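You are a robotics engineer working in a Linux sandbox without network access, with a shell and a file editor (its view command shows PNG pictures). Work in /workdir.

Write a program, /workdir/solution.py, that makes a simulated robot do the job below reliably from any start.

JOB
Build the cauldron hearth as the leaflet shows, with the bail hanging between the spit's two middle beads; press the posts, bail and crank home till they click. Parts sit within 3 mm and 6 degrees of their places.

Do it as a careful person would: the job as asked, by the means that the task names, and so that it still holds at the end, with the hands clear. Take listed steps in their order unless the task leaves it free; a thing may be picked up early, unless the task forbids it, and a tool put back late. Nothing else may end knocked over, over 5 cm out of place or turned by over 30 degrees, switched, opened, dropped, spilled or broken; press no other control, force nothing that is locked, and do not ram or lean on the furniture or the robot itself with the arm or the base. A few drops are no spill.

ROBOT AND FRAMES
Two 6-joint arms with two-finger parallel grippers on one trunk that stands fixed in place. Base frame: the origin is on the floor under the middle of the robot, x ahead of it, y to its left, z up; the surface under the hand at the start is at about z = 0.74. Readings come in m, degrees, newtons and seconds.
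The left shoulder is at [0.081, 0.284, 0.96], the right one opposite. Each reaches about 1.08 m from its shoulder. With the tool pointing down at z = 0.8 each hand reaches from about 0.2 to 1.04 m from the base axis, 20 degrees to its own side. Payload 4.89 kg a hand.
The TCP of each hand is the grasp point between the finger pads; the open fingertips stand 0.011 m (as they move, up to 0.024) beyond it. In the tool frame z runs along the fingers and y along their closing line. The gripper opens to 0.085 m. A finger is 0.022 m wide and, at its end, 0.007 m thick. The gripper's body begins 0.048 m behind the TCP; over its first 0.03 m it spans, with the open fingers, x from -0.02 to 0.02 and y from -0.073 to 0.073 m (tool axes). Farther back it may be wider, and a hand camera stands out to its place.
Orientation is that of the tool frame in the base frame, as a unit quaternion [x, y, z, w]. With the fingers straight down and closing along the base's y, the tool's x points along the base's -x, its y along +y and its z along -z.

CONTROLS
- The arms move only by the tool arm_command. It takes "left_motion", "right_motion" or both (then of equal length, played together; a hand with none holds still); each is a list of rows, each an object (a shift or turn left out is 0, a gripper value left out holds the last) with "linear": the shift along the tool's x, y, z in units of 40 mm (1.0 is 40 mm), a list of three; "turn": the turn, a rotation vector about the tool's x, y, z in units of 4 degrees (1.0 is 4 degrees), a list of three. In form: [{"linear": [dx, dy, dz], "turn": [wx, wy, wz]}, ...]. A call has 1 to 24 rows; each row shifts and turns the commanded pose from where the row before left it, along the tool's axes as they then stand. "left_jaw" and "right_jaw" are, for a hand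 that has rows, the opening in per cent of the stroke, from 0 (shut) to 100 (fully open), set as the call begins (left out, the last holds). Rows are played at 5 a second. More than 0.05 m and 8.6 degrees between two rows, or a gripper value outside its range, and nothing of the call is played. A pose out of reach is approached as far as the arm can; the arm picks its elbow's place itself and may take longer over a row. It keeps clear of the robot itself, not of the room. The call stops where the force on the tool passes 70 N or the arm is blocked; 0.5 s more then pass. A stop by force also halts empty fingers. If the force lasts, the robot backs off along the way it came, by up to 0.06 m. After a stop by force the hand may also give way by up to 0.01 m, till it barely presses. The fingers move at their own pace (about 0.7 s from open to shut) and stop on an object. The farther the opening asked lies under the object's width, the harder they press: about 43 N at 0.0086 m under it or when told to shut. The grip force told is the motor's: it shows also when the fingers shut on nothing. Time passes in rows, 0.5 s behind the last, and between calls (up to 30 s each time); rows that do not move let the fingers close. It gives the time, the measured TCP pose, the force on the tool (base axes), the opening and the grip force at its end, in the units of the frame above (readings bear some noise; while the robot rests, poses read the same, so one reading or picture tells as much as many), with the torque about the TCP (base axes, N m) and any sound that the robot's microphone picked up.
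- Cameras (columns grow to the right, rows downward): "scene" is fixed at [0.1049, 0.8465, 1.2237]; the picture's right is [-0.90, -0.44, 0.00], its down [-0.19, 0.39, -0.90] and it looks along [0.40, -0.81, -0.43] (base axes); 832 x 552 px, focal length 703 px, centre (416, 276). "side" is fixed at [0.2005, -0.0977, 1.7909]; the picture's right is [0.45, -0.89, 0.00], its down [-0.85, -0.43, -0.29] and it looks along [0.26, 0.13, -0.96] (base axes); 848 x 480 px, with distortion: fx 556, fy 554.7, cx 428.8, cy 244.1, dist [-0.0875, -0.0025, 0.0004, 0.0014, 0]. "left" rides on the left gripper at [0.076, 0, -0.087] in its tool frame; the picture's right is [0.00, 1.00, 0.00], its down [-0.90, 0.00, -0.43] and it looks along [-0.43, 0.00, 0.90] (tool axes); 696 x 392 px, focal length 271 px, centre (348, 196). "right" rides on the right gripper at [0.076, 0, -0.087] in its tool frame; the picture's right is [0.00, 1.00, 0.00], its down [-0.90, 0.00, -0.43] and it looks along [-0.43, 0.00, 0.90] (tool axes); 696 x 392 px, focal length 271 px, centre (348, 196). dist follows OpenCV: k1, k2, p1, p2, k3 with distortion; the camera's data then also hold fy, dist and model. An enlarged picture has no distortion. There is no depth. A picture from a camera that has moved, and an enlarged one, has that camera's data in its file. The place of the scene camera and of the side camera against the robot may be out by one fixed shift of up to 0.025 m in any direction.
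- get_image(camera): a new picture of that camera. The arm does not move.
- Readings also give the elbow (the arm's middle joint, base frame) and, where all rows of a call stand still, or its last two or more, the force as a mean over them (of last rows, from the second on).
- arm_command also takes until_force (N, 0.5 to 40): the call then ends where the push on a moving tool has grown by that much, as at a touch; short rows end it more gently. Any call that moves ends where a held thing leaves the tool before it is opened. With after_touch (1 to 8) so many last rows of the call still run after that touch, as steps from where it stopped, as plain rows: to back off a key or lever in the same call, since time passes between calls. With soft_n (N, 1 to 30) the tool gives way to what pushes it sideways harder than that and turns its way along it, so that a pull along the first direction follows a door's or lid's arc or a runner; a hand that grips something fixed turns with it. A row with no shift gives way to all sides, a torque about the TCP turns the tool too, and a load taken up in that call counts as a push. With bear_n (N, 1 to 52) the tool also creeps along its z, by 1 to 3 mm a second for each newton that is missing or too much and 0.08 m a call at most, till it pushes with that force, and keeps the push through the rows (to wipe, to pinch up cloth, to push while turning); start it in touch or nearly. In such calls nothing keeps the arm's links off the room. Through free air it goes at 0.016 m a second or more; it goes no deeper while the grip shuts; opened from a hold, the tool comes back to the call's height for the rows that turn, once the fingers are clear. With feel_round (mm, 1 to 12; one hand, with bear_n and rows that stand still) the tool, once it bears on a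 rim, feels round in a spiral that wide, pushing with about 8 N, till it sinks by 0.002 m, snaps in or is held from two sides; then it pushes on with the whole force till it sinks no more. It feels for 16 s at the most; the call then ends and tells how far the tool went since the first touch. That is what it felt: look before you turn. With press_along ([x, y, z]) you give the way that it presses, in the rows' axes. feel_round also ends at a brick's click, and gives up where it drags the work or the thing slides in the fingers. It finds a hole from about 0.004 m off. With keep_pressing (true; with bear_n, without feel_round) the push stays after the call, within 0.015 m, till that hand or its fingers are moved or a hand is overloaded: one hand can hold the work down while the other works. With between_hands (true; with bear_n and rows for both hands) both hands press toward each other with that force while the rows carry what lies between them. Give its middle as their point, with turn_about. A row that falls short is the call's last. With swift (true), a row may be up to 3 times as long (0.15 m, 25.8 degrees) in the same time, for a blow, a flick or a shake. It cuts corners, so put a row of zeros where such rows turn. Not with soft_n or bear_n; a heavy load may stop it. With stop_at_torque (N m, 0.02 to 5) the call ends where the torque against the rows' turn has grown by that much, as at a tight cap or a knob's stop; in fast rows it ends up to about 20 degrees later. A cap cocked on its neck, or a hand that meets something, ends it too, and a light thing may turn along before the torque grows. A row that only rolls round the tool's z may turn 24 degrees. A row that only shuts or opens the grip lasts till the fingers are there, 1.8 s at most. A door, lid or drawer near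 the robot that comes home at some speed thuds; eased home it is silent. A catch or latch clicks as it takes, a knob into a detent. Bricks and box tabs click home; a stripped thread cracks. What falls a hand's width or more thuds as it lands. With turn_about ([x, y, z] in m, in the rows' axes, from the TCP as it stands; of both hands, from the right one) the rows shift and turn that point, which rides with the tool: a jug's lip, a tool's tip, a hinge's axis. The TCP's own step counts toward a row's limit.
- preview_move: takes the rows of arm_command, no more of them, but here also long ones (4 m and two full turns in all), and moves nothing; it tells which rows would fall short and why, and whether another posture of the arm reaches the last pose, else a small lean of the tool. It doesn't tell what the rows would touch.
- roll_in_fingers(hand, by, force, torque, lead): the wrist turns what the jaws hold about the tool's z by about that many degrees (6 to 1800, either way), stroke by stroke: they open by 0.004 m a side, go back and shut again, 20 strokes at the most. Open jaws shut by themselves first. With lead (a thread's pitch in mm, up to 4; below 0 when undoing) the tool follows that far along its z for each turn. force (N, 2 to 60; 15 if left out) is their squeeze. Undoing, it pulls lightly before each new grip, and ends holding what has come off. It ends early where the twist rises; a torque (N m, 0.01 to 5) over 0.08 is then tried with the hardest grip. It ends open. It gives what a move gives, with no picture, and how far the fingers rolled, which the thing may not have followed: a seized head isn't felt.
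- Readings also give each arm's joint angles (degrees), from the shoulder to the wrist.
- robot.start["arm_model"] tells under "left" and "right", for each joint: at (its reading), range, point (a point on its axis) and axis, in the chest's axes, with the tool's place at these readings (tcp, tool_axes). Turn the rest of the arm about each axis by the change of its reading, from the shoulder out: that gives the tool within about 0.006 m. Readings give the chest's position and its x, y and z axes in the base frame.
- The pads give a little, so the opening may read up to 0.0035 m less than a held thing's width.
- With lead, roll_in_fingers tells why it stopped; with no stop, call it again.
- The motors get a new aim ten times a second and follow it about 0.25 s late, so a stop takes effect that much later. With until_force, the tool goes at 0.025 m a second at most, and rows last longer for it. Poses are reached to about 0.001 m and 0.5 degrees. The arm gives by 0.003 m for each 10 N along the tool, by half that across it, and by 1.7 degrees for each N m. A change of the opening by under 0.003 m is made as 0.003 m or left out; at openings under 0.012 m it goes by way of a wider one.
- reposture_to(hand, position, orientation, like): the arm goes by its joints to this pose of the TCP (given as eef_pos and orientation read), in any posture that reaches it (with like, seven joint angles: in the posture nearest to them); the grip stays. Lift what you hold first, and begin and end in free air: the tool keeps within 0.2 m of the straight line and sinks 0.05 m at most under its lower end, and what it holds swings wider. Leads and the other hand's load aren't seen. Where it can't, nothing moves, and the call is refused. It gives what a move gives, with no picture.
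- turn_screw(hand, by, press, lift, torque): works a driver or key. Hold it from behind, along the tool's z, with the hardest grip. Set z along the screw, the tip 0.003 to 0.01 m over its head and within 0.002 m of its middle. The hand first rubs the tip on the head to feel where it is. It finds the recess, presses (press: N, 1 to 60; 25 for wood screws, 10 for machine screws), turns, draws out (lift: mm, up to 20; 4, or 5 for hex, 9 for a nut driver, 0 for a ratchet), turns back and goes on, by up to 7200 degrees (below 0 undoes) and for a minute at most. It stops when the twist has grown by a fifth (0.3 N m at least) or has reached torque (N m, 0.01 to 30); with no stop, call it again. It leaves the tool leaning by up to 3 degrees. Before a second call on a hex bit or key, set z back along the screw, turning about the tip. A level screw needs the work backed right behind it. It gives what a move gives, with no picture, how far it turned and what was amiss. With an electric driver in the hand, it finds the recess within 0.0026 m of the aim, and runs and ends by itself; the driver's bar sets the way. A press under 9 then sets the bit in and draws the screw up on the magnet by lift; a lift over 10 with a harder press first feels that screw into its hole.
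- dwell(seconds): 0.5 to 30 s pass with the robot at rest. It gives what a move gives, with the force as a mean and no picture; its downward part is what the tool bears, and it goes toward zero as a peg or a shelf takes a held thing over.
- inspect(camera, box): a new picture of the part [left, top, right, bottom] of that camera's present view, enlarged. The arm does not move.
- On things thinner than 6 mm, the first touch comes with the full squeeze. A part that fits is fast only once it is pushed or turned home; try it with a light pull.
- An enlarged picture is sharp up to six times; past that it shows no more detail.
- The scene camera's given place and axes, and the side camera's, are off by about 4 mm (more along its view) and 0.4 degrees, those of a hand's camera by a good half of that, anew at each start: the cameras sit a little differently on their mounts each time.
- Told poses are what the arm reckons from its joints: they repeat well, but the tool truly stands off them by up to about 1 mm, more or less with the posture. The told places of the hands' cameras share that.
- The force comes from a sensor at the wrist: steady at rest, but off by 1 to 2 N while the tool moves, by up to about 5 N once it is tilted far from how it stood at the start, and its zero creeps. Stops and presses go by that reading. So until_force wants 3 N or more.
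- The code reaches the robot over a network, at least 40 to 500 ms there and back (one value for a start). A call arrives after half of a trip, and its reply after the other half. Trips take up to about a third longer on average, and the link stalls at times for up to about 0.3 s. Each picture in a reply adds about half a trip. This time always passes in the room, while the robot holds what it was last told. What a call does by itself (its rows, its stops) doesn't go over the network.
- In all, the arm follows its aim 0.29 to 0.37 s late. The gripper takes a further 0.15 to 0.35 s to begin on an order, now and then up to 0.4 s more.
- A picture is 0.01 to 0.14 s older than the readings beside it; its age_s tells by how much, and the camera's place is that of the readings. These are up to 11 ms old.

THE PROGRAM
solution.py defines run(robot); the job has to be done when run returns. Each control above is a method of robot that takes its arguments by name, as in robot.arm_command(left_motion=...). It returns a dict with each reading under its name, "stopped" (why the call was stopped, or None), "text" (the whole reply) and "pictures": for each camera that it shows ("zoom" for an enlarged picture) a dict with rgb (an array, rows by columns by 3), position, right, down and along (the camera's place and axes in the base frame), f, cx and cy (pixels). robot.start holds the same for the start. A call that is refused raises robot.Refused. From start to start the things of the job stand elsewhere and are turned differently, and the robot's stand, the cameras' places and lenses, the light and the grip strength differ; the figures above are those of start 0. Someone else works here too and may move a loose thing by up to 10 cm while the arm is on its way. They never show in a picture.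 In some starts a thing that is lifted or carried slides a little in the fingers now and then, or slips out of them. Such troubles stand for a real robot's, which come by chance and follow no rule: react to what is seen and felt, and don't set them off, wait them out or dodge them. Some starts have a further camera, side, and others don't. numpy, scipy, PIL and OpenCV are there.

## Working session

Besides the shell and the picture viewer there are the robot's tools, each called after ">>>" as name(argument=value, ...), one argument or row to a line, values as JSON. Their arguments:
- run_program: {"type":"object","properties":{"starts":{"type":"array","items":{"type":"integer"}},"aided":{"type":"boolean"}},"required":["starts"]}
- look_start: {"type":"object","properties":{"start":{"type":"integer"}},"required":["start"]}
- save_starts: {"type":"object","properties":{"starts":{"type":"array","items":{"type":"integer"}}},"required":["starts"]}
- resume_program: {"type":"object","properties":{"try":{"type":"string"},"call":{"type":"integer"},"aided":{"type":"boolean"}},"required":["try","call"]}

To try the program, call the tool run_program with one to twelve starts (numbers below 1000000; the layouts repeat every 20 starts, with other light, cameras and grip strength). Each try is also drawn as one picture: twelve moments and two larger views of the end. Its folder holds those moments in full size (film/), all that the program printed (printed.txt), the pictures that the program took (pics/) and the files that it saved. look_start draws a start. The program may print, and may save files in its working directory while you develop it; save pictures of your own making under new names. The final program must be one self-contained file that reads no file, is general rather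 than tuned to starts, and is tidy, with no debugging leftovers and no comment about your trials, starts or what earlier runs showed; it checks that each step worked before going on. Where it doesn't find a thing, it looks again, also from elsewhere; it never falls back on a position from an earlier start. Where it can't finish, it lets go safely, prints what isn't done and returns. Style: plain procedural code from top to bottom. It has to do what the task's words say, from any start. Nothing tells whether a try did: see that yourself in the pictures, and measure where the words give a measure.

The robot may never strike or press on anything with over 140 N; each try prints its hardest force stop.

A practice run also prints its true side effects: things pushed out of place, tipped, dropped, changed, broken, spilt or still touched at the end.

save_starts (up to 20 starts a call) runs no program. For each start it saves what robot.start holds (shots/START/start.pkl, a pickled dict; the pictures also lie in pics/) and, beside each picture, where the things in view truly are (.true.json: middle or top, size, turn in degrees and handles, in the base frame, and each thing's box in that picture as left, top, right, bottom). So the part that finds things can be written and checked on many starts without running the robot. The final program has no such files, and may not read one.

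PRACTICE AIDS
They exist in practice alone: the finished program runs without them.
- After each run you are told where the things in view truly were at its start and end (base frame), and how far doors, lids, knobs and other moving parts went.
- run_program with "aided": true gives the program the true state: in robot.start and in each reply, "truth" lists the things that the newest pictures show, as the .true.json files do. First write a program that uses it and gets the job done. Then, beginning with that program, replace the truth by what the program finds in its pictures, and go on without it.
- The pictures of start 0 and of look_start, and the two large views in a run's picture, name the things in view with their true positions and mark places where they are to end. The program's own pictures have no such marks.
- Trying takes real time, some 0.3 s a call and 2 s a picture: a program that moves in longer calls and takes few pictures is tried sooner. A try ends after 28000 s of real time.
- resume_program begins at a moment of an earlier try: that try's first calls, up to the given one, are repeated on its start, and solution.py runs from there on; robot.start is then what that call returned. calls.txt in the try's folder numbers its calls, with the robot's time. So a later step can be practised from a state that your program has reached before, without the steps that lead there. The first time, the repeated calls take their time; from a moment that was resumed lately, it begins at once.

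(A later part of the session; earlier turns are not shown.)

```bash
cd /workdir/dev/src; cat 50_arm.py 60_plan.py
```

```text
# ---------------------------------------------------------------- the arms and the cameras

DOWN = frame([0, 0, 0], -Z, -X)
MOUNT = frame([0.0758, 0, -0.0874], [-0.43, 0, 0.9028], Y)
STROKE = 0.085
JOINTS = [0, 1, 3, 4, 5, 6]
STATE = {}
HANDS = {}
CAMERAS = {}


class Trouble(Exception):
    """A step went wrong; the text says how."""


def connect(robot):
    STATE['robot'] = robot
    chest = np.array(robot.start['chest position'])
    for name, side in (('left', 1), ('right', -1)):
        model = robot.start['arm_model'][name]
        axes = np.array(model['tool_axes'])
        HANDS[name] = dict(name=name, side=side, zero=np.array(model['at'])[JOINTS], load=None,
                           limits=np.array(model['range'])[JOINTS], pivots=np.array(model['point'])[JOINTS] + chest,
                           axes=unit(np.array(model['axis'])[JOINTS]),
                           zero_pose=frame(model['tcp'] + chest, axes[2], axes[0]))
    for name in ('left', 'right', 'scene'):
        CAMERAS[name] = dict(correction=np.eye(4))
        CAMERAS[name]['first'] = as_view(robot.start['pictures'][name], CAMERAS[name])
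    take_readings(robot.start)
    for hand in HANDS.values():
        hand.update(aim=hand['pose'], readings=0)


def other(hand):
    return HANDS['left' if hand['name'] == 'right' else 'right']


def take_readings(reply):
    for name, hand in HANDS.items():
        hand['pose'] = shift(reply[name + '_eef_pos'])
        hand['pose'][:3, :3] = Rotation.from_quat(reply[name + '_orientation']).as_matrix()
        hand['joints'] = np.array(reply[name + '_joint angles'])[JOINTS]
        hand['force'] = np.array(reply.get(name + '_mean force') or reply[name + '_wrist_force'])
        hand['width'] = reply[name + '_gripper_width']
    STATE['clicked'] = STATE.get('clicked') or any(word in str(reply.get('heard')) for word in ('snap', 'click'))


def forward(hand, joints):
    """The tool's pose at these joint angles, with a point on each joint's axis and those axes."""
    T, pivots, axes = np.eye(4), [], []
    turns = Rotation.from_rotvec(hand['axes'] * np.radians(joints - hand['zero'])[:, None]).as_matrix()
    for R, pivot, axis in zip(turns, hand['pivots'], hand['axes']):
        pivots.append(apply(T, pivot))
        axes.append(T[:3, :3] @ axis)
        link = shift(pivot - R @ pivot)
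        link[:3, :3] = R
        T = T @ link
    return T @ hand['zero_pose'], np.array(pivots), np.array(axes)


def joints_for(hand, T, near=(0, 15, 110, 125, 90, 0), spare=6):
    """The joint angles that reach T with the elbow up, or None unless they have so many degrees to spare."""
    joints = np.array(near, float)
    weights = np.array([1, 1, 1, 0.25, 0.25, 0.25])
    for _ in range(30):
        now, pivots, axes = forward(hand, joints)
        error = twist_between(now, T)
        if length(error * weights) < 0.5 * MM:
            break
        spin = axes[5] @ error[3:]
        if abs(spin) > 0.3:
            joints[5] += np.degrees(spin)
            continue
        J = (np.c_[np.cross(axes, now[:3, 3] - pivots), axes] * weights).T
        step = np.degrees(np.linalg.solve(J.T @ J + 1e-5 * np.eye(6), J.T @ (error * weights)))
        joints += step * min(1, 20 / abs(step).max())
    else:
        return None
    joints[5] = (joints[5] + 180) % 360 - 180
    low = np.maximum(hand['limits'][:, 0], [-125, -65, 14, -66, 12, -180]) + spare
    high = np.minimum(hand['limits'][:, 1], [125, 95, 180, 265, 168, 180]) - spare
    return joints if (joints > low).all() and (joints < high).all() else None


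def between(A, B, step=0.04, degrees=8.0):
    """Evenly spaced poses from A (left out) to B."""
    twist = twist_between(A, B)
    count = int(np.ceil(max(length(twist[:3]) / step, np.degrees(length(twist[3:])) / degrees, 0.5)))
    return [nudged(A, twist * (k + 1) / count) for k in range(count)]


def rows_to(hand, poses):
    steps = [twist_between(np.eye(4), inv(A) @ B) for A, B in zip([hand['aim']] + poses, poses)]
    return [dict(linear=(s[:3] / 0.04).tolist(), turn=(np.degrees(s[3:]) / 4).tolist()) for s in steps]


def play(hand, poses, opening=None, **options):
    """Sends the tool on through the poses, till a call is stopped. Gives why it was, or None."""
    if opening is not None:
        options[hand['name'] + '_jaw'] = float(np.clip(100 * opening / STROKE, 0, 100))
    rows = rows_to(hand, poses)
    for k in range(0, len(rows), 24):
        try:
            reply = STATE['robot'].arm_command(**{hand['name'] + '_motion': rows[k:k + 24]}, **options)
        except STATE['robot'].Refused as refusal:
            hand.update(aim=hand['pose'], readings=0)
            raise Trouble(f'a move was refused: {refusal}')
        take_readings(reply)
        if reply['stopped'] or 'bear_n' in options:
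            hand.update(aim=hand['pose'], readings=0)
            return reply['stopped']
    if length(twist_between(hand['aim'], poses[-1])) > 0.05:
        hand['readings'] = 0
    hand['aim'] = poses[-1]
    return None


def move_both(hand, T, U):
    """A short step of this hand to T and of the other one to U."""
    second = other(hand)
    stopped = play(hand, [T] * 3, **{second['name'] + '_motion': rows_to(second, [U] * 3)})
    second.update(aim=second['pose'] if stopped else U, readings=0)
    if stopped:
        raise Trouble(f'the hands were stopped: {stopped}')


def line(hand, T, step=0.015):
    return between(hand['aim'], T, step)


def set_jaw(hand, opening):
    play(hand, [hand['aim']], opening)


def sweep(hand, poses, opening=None):
    """A move through free air. The joints move in small steps, so the aim is taken as the mean of the readings."""
    stopped = play(hand, poses + poses[-1:] * 2, opening)
    if stopped:
        raise Trouble(f'the {hand["name"]} hand was stopped: {stopped}')
    hand['readings'] += 1
    error = twist_between(hand['aim'], hand['pose'])
    hand['aim'] = nudged(hand['aim'], error / (hand['readings'] if length(error[:3]) < MM else 1))


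def settle(hand, T):
    """Brings the tool to T, which is near, and corrects what the arm falls short by."""
    for _ in range(3):
        error = twist_between(hand['aim'], T)
        if length(error[:3]) < 0.15 * MM and length(error[3:]) < 0.003:
            return
        sweep(hand, line(hand, T))
    if length(twist_between(hand['pose'], T)[:3]) > 3 * MM:
        raise Trouble(f'the {hand["name"]} hand does not get to its place')


def touch(hand, T, newtons=5, step=1.5 * MM):
    """Moves straight to T, gently. True if it met something on the way."""
    return bool(play(hand, line(hand, T, step), until_force=newtons))


def bear(hand, newtons, poses=None):
    """Pushes downward with this force, on the spot or while the tool goes through the poses."""
    play(hand, poses or [hand['aim']] * int(3 + newtons / 3), bear_n=newtons, press_along=(-hand['aim'][2, :3]).tolist())


def fingertip(width):
    """How far the fingertips stand beyond the TCP at this opening."""
    return np.sqrt(0.0571 ** 2 - (width / 2 - 0.0055) ** 2) - 0.0326


def fingers(width):
    """The shape of the two fingers in the tool's frame."""
    tip, inner = fingertip(width) / MM, width / 2 / MM
    corner = [(6.5 + 4.5 * np.cos(a), tip - 4.5 + 4.5 * np.sin(a)) for a in np.radians(np.arange(0, 91, 22.5))]
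    pad = plate(mirrored([(11, tip - 37.2)] + corner), inner, inner + 6.6)
    back = block((-9.3, 9.3), (tip - 46, tip - 6.7), (inner + 6.6, inner + 13))
    return shape([placed(piece, turn(Z, a) @ ON_EDGE) for piece in (pad, back) for a in (0, 180)])


def lens(name):
    """What a camera takes in as it stands now, without taking a picture."""
    camera = CAMERAS[name]
    told = HANDS[name]['pose'] @ MOUNT if name in HANDS else camera['first']['told']
    return dict(camera['first'], pose=told @ camera['correction'])


def enlarged(name, box):
    view = as_view(STATE['robot'].inspect(camera=name, box=[int(round(v)) for v in box])['pictures']['zoom'], CAMERAS[name])
    view['screens'] = [(fingers(hand['width']), hand['pose']) for hand in HANDS.values()]
    return view


def look(name, points, margin=8 * MM):
    """A picture from this camera, enlarged round the points."""
    camera = lens(name)
    size = np.array(camera['rgb'].shape[1::-1])
    pixels, depth = project(camera, np.reshape(points, (-1, 3)))
    low, high = np.clip(pixels.min(0), 0, size), np.clip(pixels.max(0), 0, size)
    half = size * np.clip(((high - low) / 2 + margin * camera['f'] / depth.mean()) / size, 1 / 12, 0.5).max()
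    middle = np.clip((low + high) / 2, half, size - half)
    return enlarged(name, [*(middle - half), *(middle + half)])


# ---------------------------------------------------------------- planning moves and grips

HIGH = 1.12


def hand_boxes(width, spread):
    """Boxes (low and high corner, tool frame) round the half of the hand at y > 0, as it opens from width by spread."""
    tip, inner, outer = fingertip(width) / MM, width / 2 / MM, (width + spread) / 2 / MM
    return MM * np.array([[(-11, inner, tip - 38), (11, outer + 6.6, tip)],
                          [(-9.3, inner, tip - 46), (9.3, outer + 13.5, tip - 6.7)],
                          [(-20, inner, tip - 62), (20, outer + 36, tip - 33)],
                          [(-25, inner, -92), (25, 80, tip - 47)],
                          [(-25, 0, -100), (25, 50, -48)],
                          [(-46, 0, -200), (46, 46, -76)],
                          [(-62, 0, -130), (108, 24, -75)],
                          [(-70, 0, -310), (70, 70, -175)]])


def obstacles(without=()):
    """Points on all that stands above the ground, apart from these things."""
    points = np.concatenate([cloud_of(ROOM['leaflet'], ROOM['base'], *beside(THINGS, *without))] + ROOM['holders'])
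    return cKDTree(points[points[:, 2] > ground(points) + 1.5 * MM])


def clearance(T, boxes, around, load=None):
    """How far the hand at T, with its load (points in the tool's frame), is from the obstacles and from the ground."""
    local = apply(inv(T), around.data)
    local[:, 1] = abs(local[:, 1])
    local = local[((local > boxes.min((0, 1)) - 0.03) & (local < boxes.max((0, 1)) + 0.03)).all(1)][:, None]
    gap = np.linalg.norm(np.maximum(np.maximum(boxes[:, 0] - local, local - boxes[:, 1]), 0), axis=2).min(initial=0.03)
    shares = np.indices((3, 3, 2)).reshape(3, -1).T[:, None] / [2, 2, 1]
    points = (boxes[:, 0] + shares * (boxes[:, 1] - boxes[:, 0])).reshape(-1, 3)
    points = apply(T, np.r_[points, points * [1, -1, 1]])
    if load is not None:
        gap = min(gap, around.query(apply(T, load), distance_upper_bound=0.03)[0].min())
        points = np.r_[points, apply(T, load)]
    return gap, (points[:, 2] - ground(points)).min()


def carried(hand):
    """What the hand holds, with all that hangs on it."""
    return family(hand['load']) if hand['load'] else []


def raised(T, z):
    return shift(0, 0, z - T[2, 3]) @ T


def route(hand, T, opening, step=0.045):
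    """Poses from where the tool is to T, by the lowest way that is free. None if there is none."""
    start, end, here = hand['joints'], joints_for(hand, T, spare=2), hand['pose']
    if end is None:
        return None
    misfit = twist_between(forward(hand, start)[0], here)
    shares = np.linspace(0, 1, int(max(abs(end - start).max() / 6, length((T - here)[:3, 3]) / 0.025)) + 2)
    arc = [nudged(forward(hand, start + (end - start) * s)[0], misfit * (1 - s)) for s in shares[:-1]] + [T]
    aside = unit(np.cross((T - here)[:3, 3], Z))
    boxes = hand_boxes(min(hand['width'], opening), abs(hand['width'] - opening))
    around, load = obstacles(carried(hand)), None
    if hand['load']:
        move_thing(hand['load'], here @ hand['grip'])
        load = apply(inv(here), cloud_of(*carried(hand))[::3])
    least = min([MM] + [0.5 * min(clearance(P, boxes, around, load)) for P in (here, T)])

    def free(P):
        need = min([0.013] + [least + 0.3 * length((P - corner)[:2, 3]) for corner in (here, T)])
        return min(clearance(P, boxes, around, load)) >= need

    for level in np.arange(min(here[2, 3], T[2, 3]), HIGH + 0.08, 0.02):
        for bulge in (0, 0.06, -0.06, 0.12, -0.12) if hand['load'] and length((T - here)[:2, 3]) > 0.05 else (0,):
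            corners = [shift(aside * bulge * np.sin(np.pi * s)) @ raised(P, max(P[2, 3], level)) for s, P in zip(shares, arc)]
            legs = [(A, B) for A, B in zip([here] + corners, corners + [T]) if length(twist_between(A, B)) > 1e-5]
            if all(free(P) for A, B in legs[::-1] for P in between(A, B, 0.015)) and reachable(hand, corners):
                return [P for A, B in legs for P in between(A, B, step, 180 * step)] or [T]
    return None


def reachable(hand, poses):
    joints = hand['joints']
    for T in poses:
        joints = joints_for(hand, T, joints, 0)
        if joints is None:
            return False
    return True


def travel(hand, T, opening=None):
    step = (0.045, 0.03, 0.012)[min(2, len(carried(hand)))]
    poses = route(hand, T, hand['width'] if opening is None else opening, step)
    if poses is None:
        raise Trouble(f'the {hand["name"]} hand has no free way')
    sweep(hand, poses, opening)
    if length(twist_between(hand['pose'], T)) > 0.005:
        settle(hand, T)


def parking(hand):
    return shift(0.62, 0.56 * hand['side'], HIGH) @ DOWN


def park(hand):
    if length(twist_between(hand['pose'], parking(hand))) > 0.02:
        travel(hand, parking(hand))


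def hold(point, width, depth, spins=(0,), lean=0, ways=None, cost=0.0, roll=0):
    """Grips round a point (mm) of a part: the fingers close along its y, rolled about x or spun about z, and reach depth beyond it.

    ways: (lean about the closing line, depth, the pads' offset sideways, cost) for each grip.
    """
    ways = ways or [(lean + a, depth * share, offset, (a / 40) ** 2 + 4 * (1 - share) ** 2 + abs(offset) / 12)
                    for a in range(-48, 49, 12) for share in (1, 0.6, 0.25) for offset in (0, 6, -6)]
    return [dict(tool=at(*point) @ turn(X, roll) @ turn(Z, spin) @ turn(Y, a) @ DOWN @ at(offset, 0, deep - fingertip(width * MM) / MM),
                 width=width * MM, cost=cost + extra) for spin in spins for a, deep, offset, extra in ways]


def across_crank(side, skew):
    """Grips on the hub and the handle of a crank that lies on this side, its arm sloping down by skew degrees."""
    point = np.array([20.8, 0, 12]) - 12.1 * bearing(side * skew)
    return sum((hold(point, 30.6, 2.2, (side * (90 + skew) + spin,), lean, cost=abs(skew - 10) / 12)
                for spin, lean in ((0, 90), (180, -90))), [])


GRIPS = {
    'light': hold((0, 0, 10), 35.6, 4),
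    'stone': hold((0, 0, 7.5), 21.6, 5),
    'pumpkin': hold((0, 0, 9.5), 27.2, 5.5),
    'broom': hold((0, 0, 62), 4.8, 12) + hold((0, 0, 62), 4.8, 3, cost=1),
    'headstone': hold((0, 0, 26), 6, 12) + hold((0, 0, 22), 28, 3, (90,), cost=2),
    'post': hold((0, 0, 124), 6, 12) + hold((0, 0, 100), 14.5, 3, (90,), cost=2),
    'cauldron': hold((0, 0, 85), 2.8, 10),
    'plug': hold((0, 0, 40.5), 14, 3.5, (0, 30)),
    'bail': hold((0, 0, 56), 2.8, 10),
    'spit': hold((0, 0, 93), 3.3, 0, (180,), ways=[(-75, 7, 0, 0), (-90, 7, 0, 1), (-75, 2.5, 0, 2), (-90, 4, 0, 3)]),
    'big gear': hold((0, 0, 3), 10.8, 0, ways=[(34, 0, 11, 0)]),
    'little gear': hold((0, 0, 3), 10.4, 0, ways=[(34, 0, 11, 0)]),
    'crank': [grip for side in (1, -1) for skew in (10, 22, -2) for grip in across_crank(side, skew)]
    + [grip for roll in (0, 90, -90) for grip in hold((0, 0, 7), 14, 4, (0, 180), cost=3, roll=roll)],
}


def alike(name, step=15):
    """The turns about its z that leave a thing as it was."""
    symmetry = KINDS[name]['symmetry']
    return [turn(Z, a) for a in np.arange(0, 360, 360 / symmetry if symmetry else step)]


def way_out(T):
    """The direction nearest to up in which the open fingers slide off what they held."""
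    return unit(Z - T[2, 1] * T[:3, 1])


def tilt_cost(T):
    tilt = angle(T[:3, 2], -Z)
    return (tilt / 35) ** 2 if tilt < 62 else np.inf


def best_of(hand, options, boxes, around):
    """The cost and the number of the best of these options, each a pose of the tool and the way to get clear of it."""
    best = (np.inf, None)
    for k, (T, away) in enumerate(options):
        if tilt_cost(T) >= best[0]:
            continue
        gap, height = clearance(T, boxes, around)
        cost = tilt_cost(T) + 2 * max(0, 1 - gap / 0.008)
        joints = joints_for(hand, T) if min(gap, height) > 0.6 * MM and cost < best[0] else None
        if joints is not None:
            cost += 0.3 * (joints[5] / 120) ** 2 + abs(joints[5] - hand['joints'][5]) / 400
            if cost < best[0] and joints_for(hand, shift(away) @ T, joints) is not None and all(
                    min(clearance(shift(away * share) @ T, boxes, around)) > 0.6 * MM for share in (0.25, 0.5, 1)):
                best = (cost, k)
    return best


def loosened(width):
    return max(width + 6 * MM, 14 * MM)


def best_goal(hand, goals, grip, width, around):
    """The cost and the number of the goal at which a thing with this pose in the tool is best let go."""
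    options = [(T @ inv(grip), 0.03 * T[:3, 2]) for T in goals]
    return best_of(hand, options, hand_boxes(width, loosened(width) - width), around)


def plan_grip(thing, goals, hands):
    """The best hand and grip to take a thing and put it at one of the goals, or None."""
    around, best, plans = obstacles(family(thing)), dict(cost=np.inf), []
    for grip in GRIPS[thing['name']]:
        poses = [thing['pose'] @ spin @ grip['tool'] for spin in alike(thing['name'])]
        for hand in hands:
            cost = grip['cost'] + max(0, -8 * hand['side'] * (middle_of(thing) - middle_of(ROOM['base']))[1])
            least = cost + min(map(tilt_cost, poses)) + min(tilt_cost(T @ grip['tool']) for T in goals)
            plans.append(dict(grip, cost=cost, least=least, hand=hand, poses=poses))
    for plan in sorted(plans, key=lambda plan: plan['least']):
        if plan['least'] + 1.2 >= best['cost']:
            break
        hand, width = plan['hand'], plan['width']
        options = [(T, 0.045 * way_out(T)) for T in plan['poses']]
        cost, k = best_of(hand, options, hand_boxes(width, loosened(width + 4 * MM) - width), around)
        cost += plan['cost']
        if cost < best['cost']:
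            cost += best_goal(hand, goals, inv(plan['tool']), width, around)[0]
        if cost < best['cost']:
            best = dict(plan, cost=cost, pose=plan['poses'][k], goals=goals)
    return best if 'hand' in best else None
```

```bash
cd /workdir/dev/src; cat 70_survey.py 80_steps.py
```

```text
# ---------------------------------------------------------------- looking round

KIT = {'light': 1, 'pumpkin': 2, 'plug': 1, 'cauldron': 1, 'spit': 1, 'broom': 1, 'post': 2, 'bail': 1, 'big gear': 1,
       'crank': 1, 'headstone': 1, 'little gear': 1, 'stone': 5}


NOWHERE = shift(0, 0, 5)


def lost():
    return [thing for thing in THINGS if thing['pose'][2, 3] > 2 and not thing['on']]


def screen(views, *excepted):
    """Adds to each view's screens the things that show in it."""
    for view in views:
        shown = [t for t in beside(THINGS, *excepted) if in_picture(view, project(view, cloud_of(t)[::9])[0]).any()]
        view['screens'] = view['screens'] + solids_of(shown + [ROOM['leaflet']])
    return views


def scan(hand, offset):
    """Pictures of the hand's half of the table from high above."""
    views, (rows, columns) = [], CAMERAS[hand['name']]['first']['rgb'].shape[:2]
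    for x, y in ((0.68, 0.36), (0.51, 0.36), (0.34, 0.36), (0.34, 0.12), (0.51, 0.12), (0.68, 0.12)):
        sweep(hand, between(hand['pose'], shift(x + offset, (y + offset) * hand['side'], HIGH) @ DOWN))
        views.append(enlarged(hand['name'], [0.19 * columns, 0, 0.81 * columns, 0.62 * rows]))
    sweep(hand, between(hand['pose'], parking(hand)))
    return views


def correct(views):
    """Takes over what a fit found for the camera of these views."""
    views[0]['camera']['correction'] = inv(views[0]['told']) @ views[0]['pose']


def finger_view(hand):
    """A picture of the open fingers, which tell where the hand's camera truly sits."""
    view = look(hand['name'], apply(hand['pose'], [[0, 0.05, 0], [0, -0.05, 0], [0, 0, -0.02]]))
    view['screens'] = []
    item = body(fingers(hand['width']), hand['pose'], 0.05, 0.02, only_in=view)
    fit([view], [item], 6 * MM, [([view], 3, 0.05)])
    correct([view])
    return view, item


def square_on(name, T, views):
    """Fits something that lies level near T. Gives whether it is there."""
    item = body(KINDS[name]['form'], T, [10, 10, 2], [0.05, 0.05, 3])
    fit(views, [item], 12 * MM)
    ROOM.setdefault(name, dict(name=name, kind=KINDS[name], pose=T, on=None))
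    if item['score'] > 0.4 or name != 'base':
        move_thing(ROOM[name], item['pose'])
    return item['score'] > 0.4


def find_base(views):
    points = patch(views, 'slate', ROOM['table'] + 22 * MM)
    return len(points) > 1000 and square_on('base', squared_up(points), views)


def furnish(views):
    """Finds the mat, the leaflet and the base, roughly."""
    mat, paper = patch(views, 'mat', ROOM['table'] + 6 * MM), patch(views, 'white', ROOM['table'] + 10 * MM)
    if min(len(mat), len(paper)) < 1000:
        return False
    T = squared_up(mat)
    T = T @ shift(apply(inv(T), mat)[:, 0].min() + KINDS['mat']['form']['points'][:, 0].max(), 0, 0)
    paper = apply(inv(T), paper)
    square_on('leaflet', T @ shift(np.percentile(paper[:, 0], 0.5), (paper[:, 1].min() + paper[:, 1].max()) / 2, 0), views)
    square_on('mat', T, views)
    return find_base(views)


def calibrate(hand, views, finger):
    """Corrects the hand's camera from its pictures of the fingers and of the base, two of them taken sideways."""
    base = ROOM['base']
    for spin in (75, -75):
        T = raised(base['pose'], 0.99) @ turn(Z, spin) @ at(-20, 0) @ DOWN
        if route(hand, T, hand['width']):
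            travel(hand, T)
            views = views + [look(hand['name'], cloud_of(base))]
    park(hand)
    item = body(KINDS['base']['form'], base['pose'], 4, [0.05, 0.05, 2])
    views = views + [finger[0]]
    fit(views, [item, finger[1]], 3 * MM, [(views, 2, 0.3)])
    correct(views)
    return item['pose']


def calibrate_scene():
    """Corrects the scene camera from its picture of the base and of what stands round it."""
    base = ROOM['base']
    near = [thing for thing in THINGS if length(middle_of(thing) - middle_of(base)) < 0.2]
    view = look('scene', cloud_of(base, *near), 0.03)
    trials = []
    for i, j in np.ndindex(5, 5):
        trial, item = dict(view, pose=view['pose'] @ at(12 * i - 24, 12 * j - 24)), body(KINDS['base']['form'], base['pose'], 0.02, 0.01)
        fit([trial], [item], 10 * MM, [([trial], 12, 0.2)])
        trials.append((item['score'], trial))
    view = max(trials, key=lambda trial: trial[0])[1]
    items = [body(KINDS['base']['form'], base['pose'], 0.02, 0.01)] + [body(form, T, 0.7, 0.5) for form, T in solids_of(near)]
    fit([view], items, 4 * MM, [([view], 10, 0.4)])
    correct([view])
    return items[0]['score']


def find_lost(views, toppled):
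    """Looks in these pictures for the things whose place is not known."""
    for view in views:
        view['screens'] = view['screens'] + solids_of([ROOM['leaflet']])
    for entry in {id(thing['kind']): thing['kind'] for thing in lost()}.values():
        wanted = [thing for thing in lost() if thing['kind'] is entry]
        for thing, T in zip(wanted, find(entry, len(wanted), views, THINGS, toppled)):
            log('found', thing['name'], T[:3, 3], round(angle(T[:3, 2], Z))) if toppled else None
            move_thing(thing, T)
            if 'holder' in entry:
                ROOM['holders'].append(apply(T, entry['holder']))


def survey():
    """Calibrates the cameras and finds the base and all parts of the kit."""
    ROOM.update(table=0.74, holders=[])
    THINGS[:] = [dict(name=name, kind=KINDS[name], pose=NOWHERE, on=None) for name in KIT for _ in range(KIT[name])]
    hands, views, calibrated = list(HANDS.values()), [[], []], False
    finger = [finger_view(hand) for hand in hands]
    for hand in hands:
        sweep(hand, between(hand['pose'], raised(hand['pose'], HIGH)) + between(raised(hand['pose'], HIGH), parking(hand)))
    for offset in (0, 0.04, -0.03, 0.08):
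        for hand, own in zip(hands, views):
            own += scan(hand, offset)
            CAMERAS[hand['name']]['cast'] = colour_cast(own)
        if not calibrated and furnish(sum(views, [])):
            poses = [calibrate(*details) for details in zip(hands, views, finger)]
            ROOM['base']['pose'], calibrated = nudged(poses[0], twist_between(*poses) / 2), True
            level = ROOM['base']['pose'][2, 3] - 16 * MM
            ROOM['mat']['pose'], ROOM['table'] = raised(ROOM['mat']['pose'], level), level - 6 * MM
        if calibrated:
            find_lost(sum(views, []), offset != 0)
            if not lost():
                return calibrate_scene()
    raise Trouble('not to be seen: ' + ', '.join(thing['name'] for thing in lost()))


def look_round():
    """Checks that the base and the loose things are where they were, and finds those that are not."""
    base, views = ROOM['base'], []
    for offset in (0.02, 0.06, -0.02):
        fresh = scan(HANDS['left'], offset) + scan(HANDS['right'], offset)
        views += fresh
        level = base['pose'][2, 3]
        if offset == 0.02:
            if not square_on('base', base['pose'], fresh) and not find_base(fresh):
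                raise Trouble('the base is not to be seen')
            move_thing(base, raised(base['pose'], level))
            for thing in beside(THINGS, *lost(), *carried(HANDS['left']), *carried(HANDS['right'])):
                if not thing['on'] and not refit(thing, fresh):
                    thing['kind'] = thing['kind'].get('bare', thing['kind'])
                    move_thing(thing, NOWHERE)
        find_lost(views, True)
        if not lost():
            return
    raise Trouble('not to be seen: ' + ', '.join(thing['name'] for thing in lost()))


# ---------------------------------------------------------------- taking a thing and putting it down

def two_views(hand, thing):
    """Close pictures of a thing from where the hand is and from a little aside."""
    boxes, around = hand_boxes(hand['width'], 0), obstacles()
    views = [look(hand['name'], cloud_of(thing), 0.012)]
    for up, aside in ((15, 45), (15, -45), (50, 45), (50, -45), (60, 0)):
        T = at(0, 0, up) @ hand['pose'] @ at(0, aside)
        if joints_for(hand, T) is not None and all(min(clearance(P, boxes, around)) > 0.01 for P in line(hand, T)):
            sweep(hand, line(hand, T, 0.03))
            return views + [look(hand['name'], cloud_of(thing), 0.012)]
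    return views


def free_places(thing, up):
    """Poses in which a thing stands with this direction up where the mat has most room."""
    grid = apply(ROOM['mat']['pose'], plan_grid((-0.21, -0.31), (0.04, 0.32), 0.02).reshape(-1, 3))
    taken = np.r_[obstacles(family(thing)).data, cloud_of(ROOM['base'])]
    room = np.minimum(cKDTree(taken[:, :2]).query(grid[:, :2])[0] - thing['kind']['radius'], 0.07)
    merit = room - 0.06 * np.linalg.norm((grid - middle_of(thing))[:, :2], axis=1)
    rest, places = resting(thing['kind'].get('bare', thing['kind']), up), []
    for _ in range(3):
        spot = grid[merit.argmax()]
        places += [shift(spot) @ turn(Z, a) @ rest for a in range(0, 360, 30)]
        merit[np.linalg.norm(grid - spot, axis=1) < 0.1] -= 0.1
    return places


def plan_for(thing, goals, hands):
    """A grip that reaches one of the goals or, failing that, one that puts the thing down in a handier way."""
    plan = plan_grip(thing, goals, hands)
    for up in thing['kind']['rests']:
        plan = plan or plan_grip(thing, free_places(thing, up), [hand for hand in HANDS.values() if not hand['load']])
    if plan is None:
        raise Trouble(f'there is no grip for the {thing["name"]}')
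    return plan


def approach(thing, plan):
    """Brings the open hand to where it can go straight in to this grip."""
    T = plan['pose']
    tips = apply(T, [0, 0, fingertip(plan['width'])])
    height = max(0.045, cloud_of(*family(thing))[:, 2].max() - tips[2] + 0.025)
    park(other(plan['hand']))
    travel(plan['hand'], shift(way_out(T) * height) @ T, loosened(plan['width'] + 4 * MM))


def grip(thing, plan):
    """Goes in to a grip, shuts the fingers and lifts. False if the fingers do not come round the thing."""
    hand, T, above = plan['hand'], plan['pose'], plan['hand']['aim']
    log('grip', thing['name'], hand['name'], 'cost', round(plan['cost'], 2), 'tilt', round(angle(T[:3, 2], -Z)), T[:3, 3])
    near = shift(8 * MM * way_out(T)) @ T
    if not touch(hand, near, 8, 5 * MM):
        sweep(hand, [near])
        if not touch(hand, T, 8, 3 * MM):
            set_jaw(hand, 0)
            log('closed', hand['width'], hand['force'], twist_between(T, hand['pose'])[:3] / MM)
            if abs(hand['width'] - plan['width']) < min(2 * MM, 0.4 * plan['width']):
                hand.update(load=thing, grip=inv(plan['tool']), gripping=hand['width'], origin=(thing['kind'], thing['pose']))
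                thing.update(kind=thing['kind'].get('bare', thing['kind']), on=None)
                carry(hand, line(hand, at(0, 0, 35) @ hand['aim'], 0.008))
                return True
            set_jaw(hand, loosened(plan['width'] + 4 * MM))
    log('MISSED', thing['name'])
    sweep(hand, line(hand, above))
    return False


def take(thing, goals, hands):
    """Grips a thing so that it can be put at one of the goals, and lifts it. Gives the hand that holds it."""
    misses = 0
    for _ in range(6):
        for hand in hands:
            if hand['load'] is thing:
                return hand
        plan = plan_for(thing, goals, hands)
        hand = plan['hand']
        approach(thing, plan)
        if not thing['on'] and not refit(thing, screen(two_views(hand, thing), thing)):
            raise Trouble(f'the {thing["name"]} is not where it was')
        plan = plan_grip(thing, plan['goals'], [hand])
        if plan is not None:
            approach(thing, plan)
            if not grip(thing, plan):
                misses += 1
            elif plan['goals'] is not goals:
                put_down(hand, plan['goals'])
        if misses > 1:
            break
    raise Trouble(f'the {thing["name"]} cannot be gripped')


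def carry(hand, poses):
    sweep(hand, poses)
    check_load(hand)


def check_load(hand):
    move_thing(hand['load'], hand['pose'] @ hand['grip'])
    if hand['width'] < 0.5 * hand['gripping']:
        raise Trouble(f'the {hand["load"]["name"]} has slipped out')


def choose(hand, poses):
    """The number of the pose at which the load is best let go."""
    k = best_goal(hand, poses, hand['grip'], hand['width'], obstacles(carried(hand)))[1]
    if k is None:
        raise Trouble(f'the {hand["load"]["name"]} is not held in a way that lets it be put in its place')
    return k


def let_go(hand, host, pose, away):
    move_thing(hand['load'], pose)
    hand['load']['on'], hand['load'] = host, None
    set_jaw(hand, loosened(hand['gripping']))
    sweep(hand, line(hand, shift(away) @ hand['aim']))


def put_down(hand, places):
    place = places[choose(hand, places)]
    T = place @ inv(hand['grip'])
    travel(hand, at(0, 0, 15) @ T)
    touch(hand, at(0, 0, -2) @ T, 4)
    let_go(hand, None, laid(hand['load']['kind'], place), 0.04 * way_out(T))


# ---------------------------------------------------------------- bringing a thing to its place

def compare(hand, thing, slack, hosts, points, tag, changes=()):
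    """Fits a thing and its hosts to pictures of the points from the hand and from the scene camera.

    changes: shifts and turns of the thing to try if it fits badly.
    Gives the thing's pose, or None if it is not there, and the first host's.
    """
    views = screen([look(hand['name'], points), look('scene', points)], thing, *hosts)
    form, host = joined(hosts), hosts[0]

    def trial(part_pose, host_pose, reach, handicap=0.02):
        part = body(thing['kind']['form'], part_pose, *slack)
        seat, pair = body(form, host_pose, [2, 2, 0.8], [0.4, 0.4, 3]), [views[0], dict(views[1])]
        fit(pair, [part, seat], reach * MM, [(pair[1:], 1.5, 0.02)])
        return part['score'] + seat['score'] - handicap, part, seat, pair

    trials = [trial(thing['pose'], host['pose'], 4, 0)]
    _, part, seat, pair = trials[0]
    if min(part['score'], seat['score']) < 0.6:
        trials.append(trial(thing['pose'], host['pose'], 10))
        trials += [trial(thing['pose'] @ change, seat['pose'], 4) for change in changes]
    trials += [trial(part['pose'], host['pose'] @ twin, 4) for twin in host['kind']['twins'] if host['kind']['symmetry']]
    trials += [trial(part['pose'] @ twin, seat['pose'], 3) for twin in thing['kind']['twins'] if thing['kind']['symmetry']]
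    _, part, seat, pair = max(trials, key=lambda result: result[0])
    snap(tag + thing['name'], pair, [part, seat])
    log(tag, thing['name'], np.round(part['scores'], 2), np.round(seat['scores'], 2), 'part', tw(thing['pose'], part['pose']), 'host', tw(host['pose'], seat['pose']))
    if max(seat['scores'], default=0) < 0.5:
        raise Trouble(f'the {host["name"]} is not where it was')
    move_thing(host, nudged(host['pose'], twist_between(host['pose'], seat['pose']) * [1, 1, 0, 0, 0, 1]))
    return part['pose'] if max(part['scores'], default=0) > 0.48 else None, seat['pose']


def measure(hand, hosts, points):
    """Finds how the load sits in the fingers and where its hosts are, as this hand reckons. Gives the first one's pose."""
    check_load(hand)
    thing = hand['load']
    pads = hand['pose'] @ shift(0, 0, fingertip(hand['width']) - 6 * MM)
    slack = ([2, 2, 0.05], 0.1, thing['pose']) if 'gear' in thing['name'] else ([2, 0.4, 2], [2, 6, 3], pads)
    part, seat = compare(hand, thing, slack, hosts, np.r_[cloud_of(thing), points], 'measure_')
    if part is None:
        raise Trouble(f'the {thing["name"]} is not to be made out in the fingers')
    hand['grip'] = inv(hand['pose']) @ part
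    return seat


def round_about(T):
    return apply(T, MM * np.array(ring(30, 0)))


def line_up(hand, hosts, goal, lead):
    """Brings the load to its goal (a pose in the first host's frame) shifted by lead. Gives the tool's pose for the goal."""
    travel(hand, shift(lead + 0.012 * unit(lead)) @ hosts[0]['pose'] @ goal @ inv(hand['grip']))
    for k in range(4):
        T = measure(hand, hosts, round_about(hosts[0]['pose'] @ goal)) @ goal @ inv(hand['grip'])
        error = length(twist_between(hand['aim'], shift(lead) @ T)[:3])
        settle(hand, shift(lead) @ T)
        if k > 0 and error < 1.2 * MM:
            break
    return T


def misplacement(hand, thing, hosts, changes=()):
    """By how much a thing is off the pose that it should have on its hosts (a twist), or None if it is not near that."""
    goal = inv(hosts[0]['pose']) @ thing['pose']
    part, seat = compare(hand, thing, (3, 5), hosts, np.r_[cloud_of(thing), round_about(thing['pose'])], 'sits_', changes)
    log('SITS', thing['name'], None if part is None else tw(seat @ goal, part))
    return None if part is None else twist_between(seat @ goal, part)


def short_of(hand, T, out):
    return (hand['pose'] - T)[:3, 3] @ out


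def press_down(hand, thing, newtons):
    """Presses on the top of a thing with the shut fingers."""
    top = apply(thing['pose'], [0, 0, thing['kind']['cloud'][:, 2].max()]) + fingertip(0) * Z
    poses = [frame(top, -Z, side * thing['pose'][:3, 0]) for side in (1, -1)]
    k = best_of(hand, [(T, 0.045 * Z) for T in poses], hand_boxes(0, 0), obstacles(family(thing)))[1]
    if k is not None:
        travel(hand, at(0, 0, 45) @ poses[k], 0)
        touch(hand, at(0, 0, -8) @ poses[k])
        bear(hand, newtons)
        log('pressed', newtons, tw(poses[k], hand['pose']), hand['force'])
        sweep(hand, line(hand, at(0, 0, 45) @ poses[k]))


def work_in(hand, T, depth, degrees):
    """Leans the load off the rim of its seat, slides its low corner against the seat's wall and rights it there."""
    foot = T @ hand['grip'] @ shift(0, 0, hand['load']['kind']['cloud'][:, 2].min() + depth)
    way = (foot @ turn(Z, degrees))[:3, 0]

    def leaning(offset, lean, rise=0.0):
        tilt = shift(foot[:3, 3]) @ turn(np.cross(Z, way), lean) @ shift(-foot[:3, 3])
        return shift(way * offset * MM + rise * MM * Z) @ tilt @ shift(depth * Z) @ T

    sweep(hand, line(hand, at(0, 0, 2) @ hand['aim']) + [leaning(-1.3, 4, 2.5)])
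    touch(hand, leaning(-1.3, 4, -3), 4, MM)
    log('  leaned', tw(T, hand['pose']))
    path = [leaning(x, 4) for x in np.linspace(-1.3, 2.2, 10)] + [leaning(x, a) for x, a in np.linspace((2.2, 4), (0, 0), 9)]
    bear(hand, 5, [shift((hand['aim'] - path[0])[2, 3] * Z) @ P for P in path])


def insert(hand, host, goal, depth, click):
    """Lowers the load into its seat, which is so deep, and pushes till it clicks or is down. False if it doesn't go in."""
    for degrees in (45, 225, 135, 315):
        T = line_up(hand, [host], goal, (depth + 3 * MM) * Z)
        STATE['clicked'] = False
        touch(hand, at(0, 0, -3) @ T)
        log('in', tw(T, hand['pose']), hand['force'])
        check_load(hand)
        if short_of(hand, T, Z) > depth - 2.5 * MM and host is ROOM['base']:
            work_in(hand, T, depth, degrees)
            log('worked', tw(T, hand['pose']), hand['force'], DEV['text'])
        if short_of(hand, T, Z) < depth - 2.5 * MM or STATE['clicked']:
            for newtons in (10, 15, 20):
                if not (STATE['clicked'] if click else short_of(hand, T, Z) < MM):
                    bear(hand, newtons)
                    log('bear', newtons, tw(T, hand['pose']), hand['force'], DEV['text'])
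            return True
        carry(hand, line(hand, at(0, 0, 8) @ hand['aim']))
    return False


def nearest_loose(name, point):
    """The thing of this name that a hand holds already, or else the loose one that is nearest to the point."""
    held = [hand['load'] for hand in HANDS.values() if hand['load'] and hand['load']['name'] == name]
    loose = [thing for thing in THINGS if thing['name'] == name and not thing['on']]
    return min(held or loose, key=lambda thing: length(middle_of(thing) - point))


def fit_in(name, host, goal, depth, click=False):
    """Puts a part down into its seat on the host, so many mm deep, and sees that it sits there."""
    thing = nearest_loose(name, (host['pose'] @ goal)[:3, 3])
    goals = [goal @ spin for spin in alike(name)]
    hand = take(thing, [host['pose'] @ goal for goal in goals], list(HANDS.values()))
    goal = goals[choose(hand, [host['pose'] @ goal for goal in goals])]
    if not insert(hand, host, goal, depth * MM, click):
        raise Trouble(f'the {name} does not go in')
    let_go(hand, host, host['pose'] @ goal, 0.045 * Z)
    for force in (30, 50, 50, None):
        error = misplacement(hand, thing, [host])
        if error is not None and length(error[:3]) < 1.8 * MM and (STATE['clicked'] or not click or force is None):
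            return
        if force and (error is not None or name == 'plug'):
            press_down(hand, thing, force)
    thing['on'] = None
    raise Trouble(f'the {name} does not sit in its place')
```

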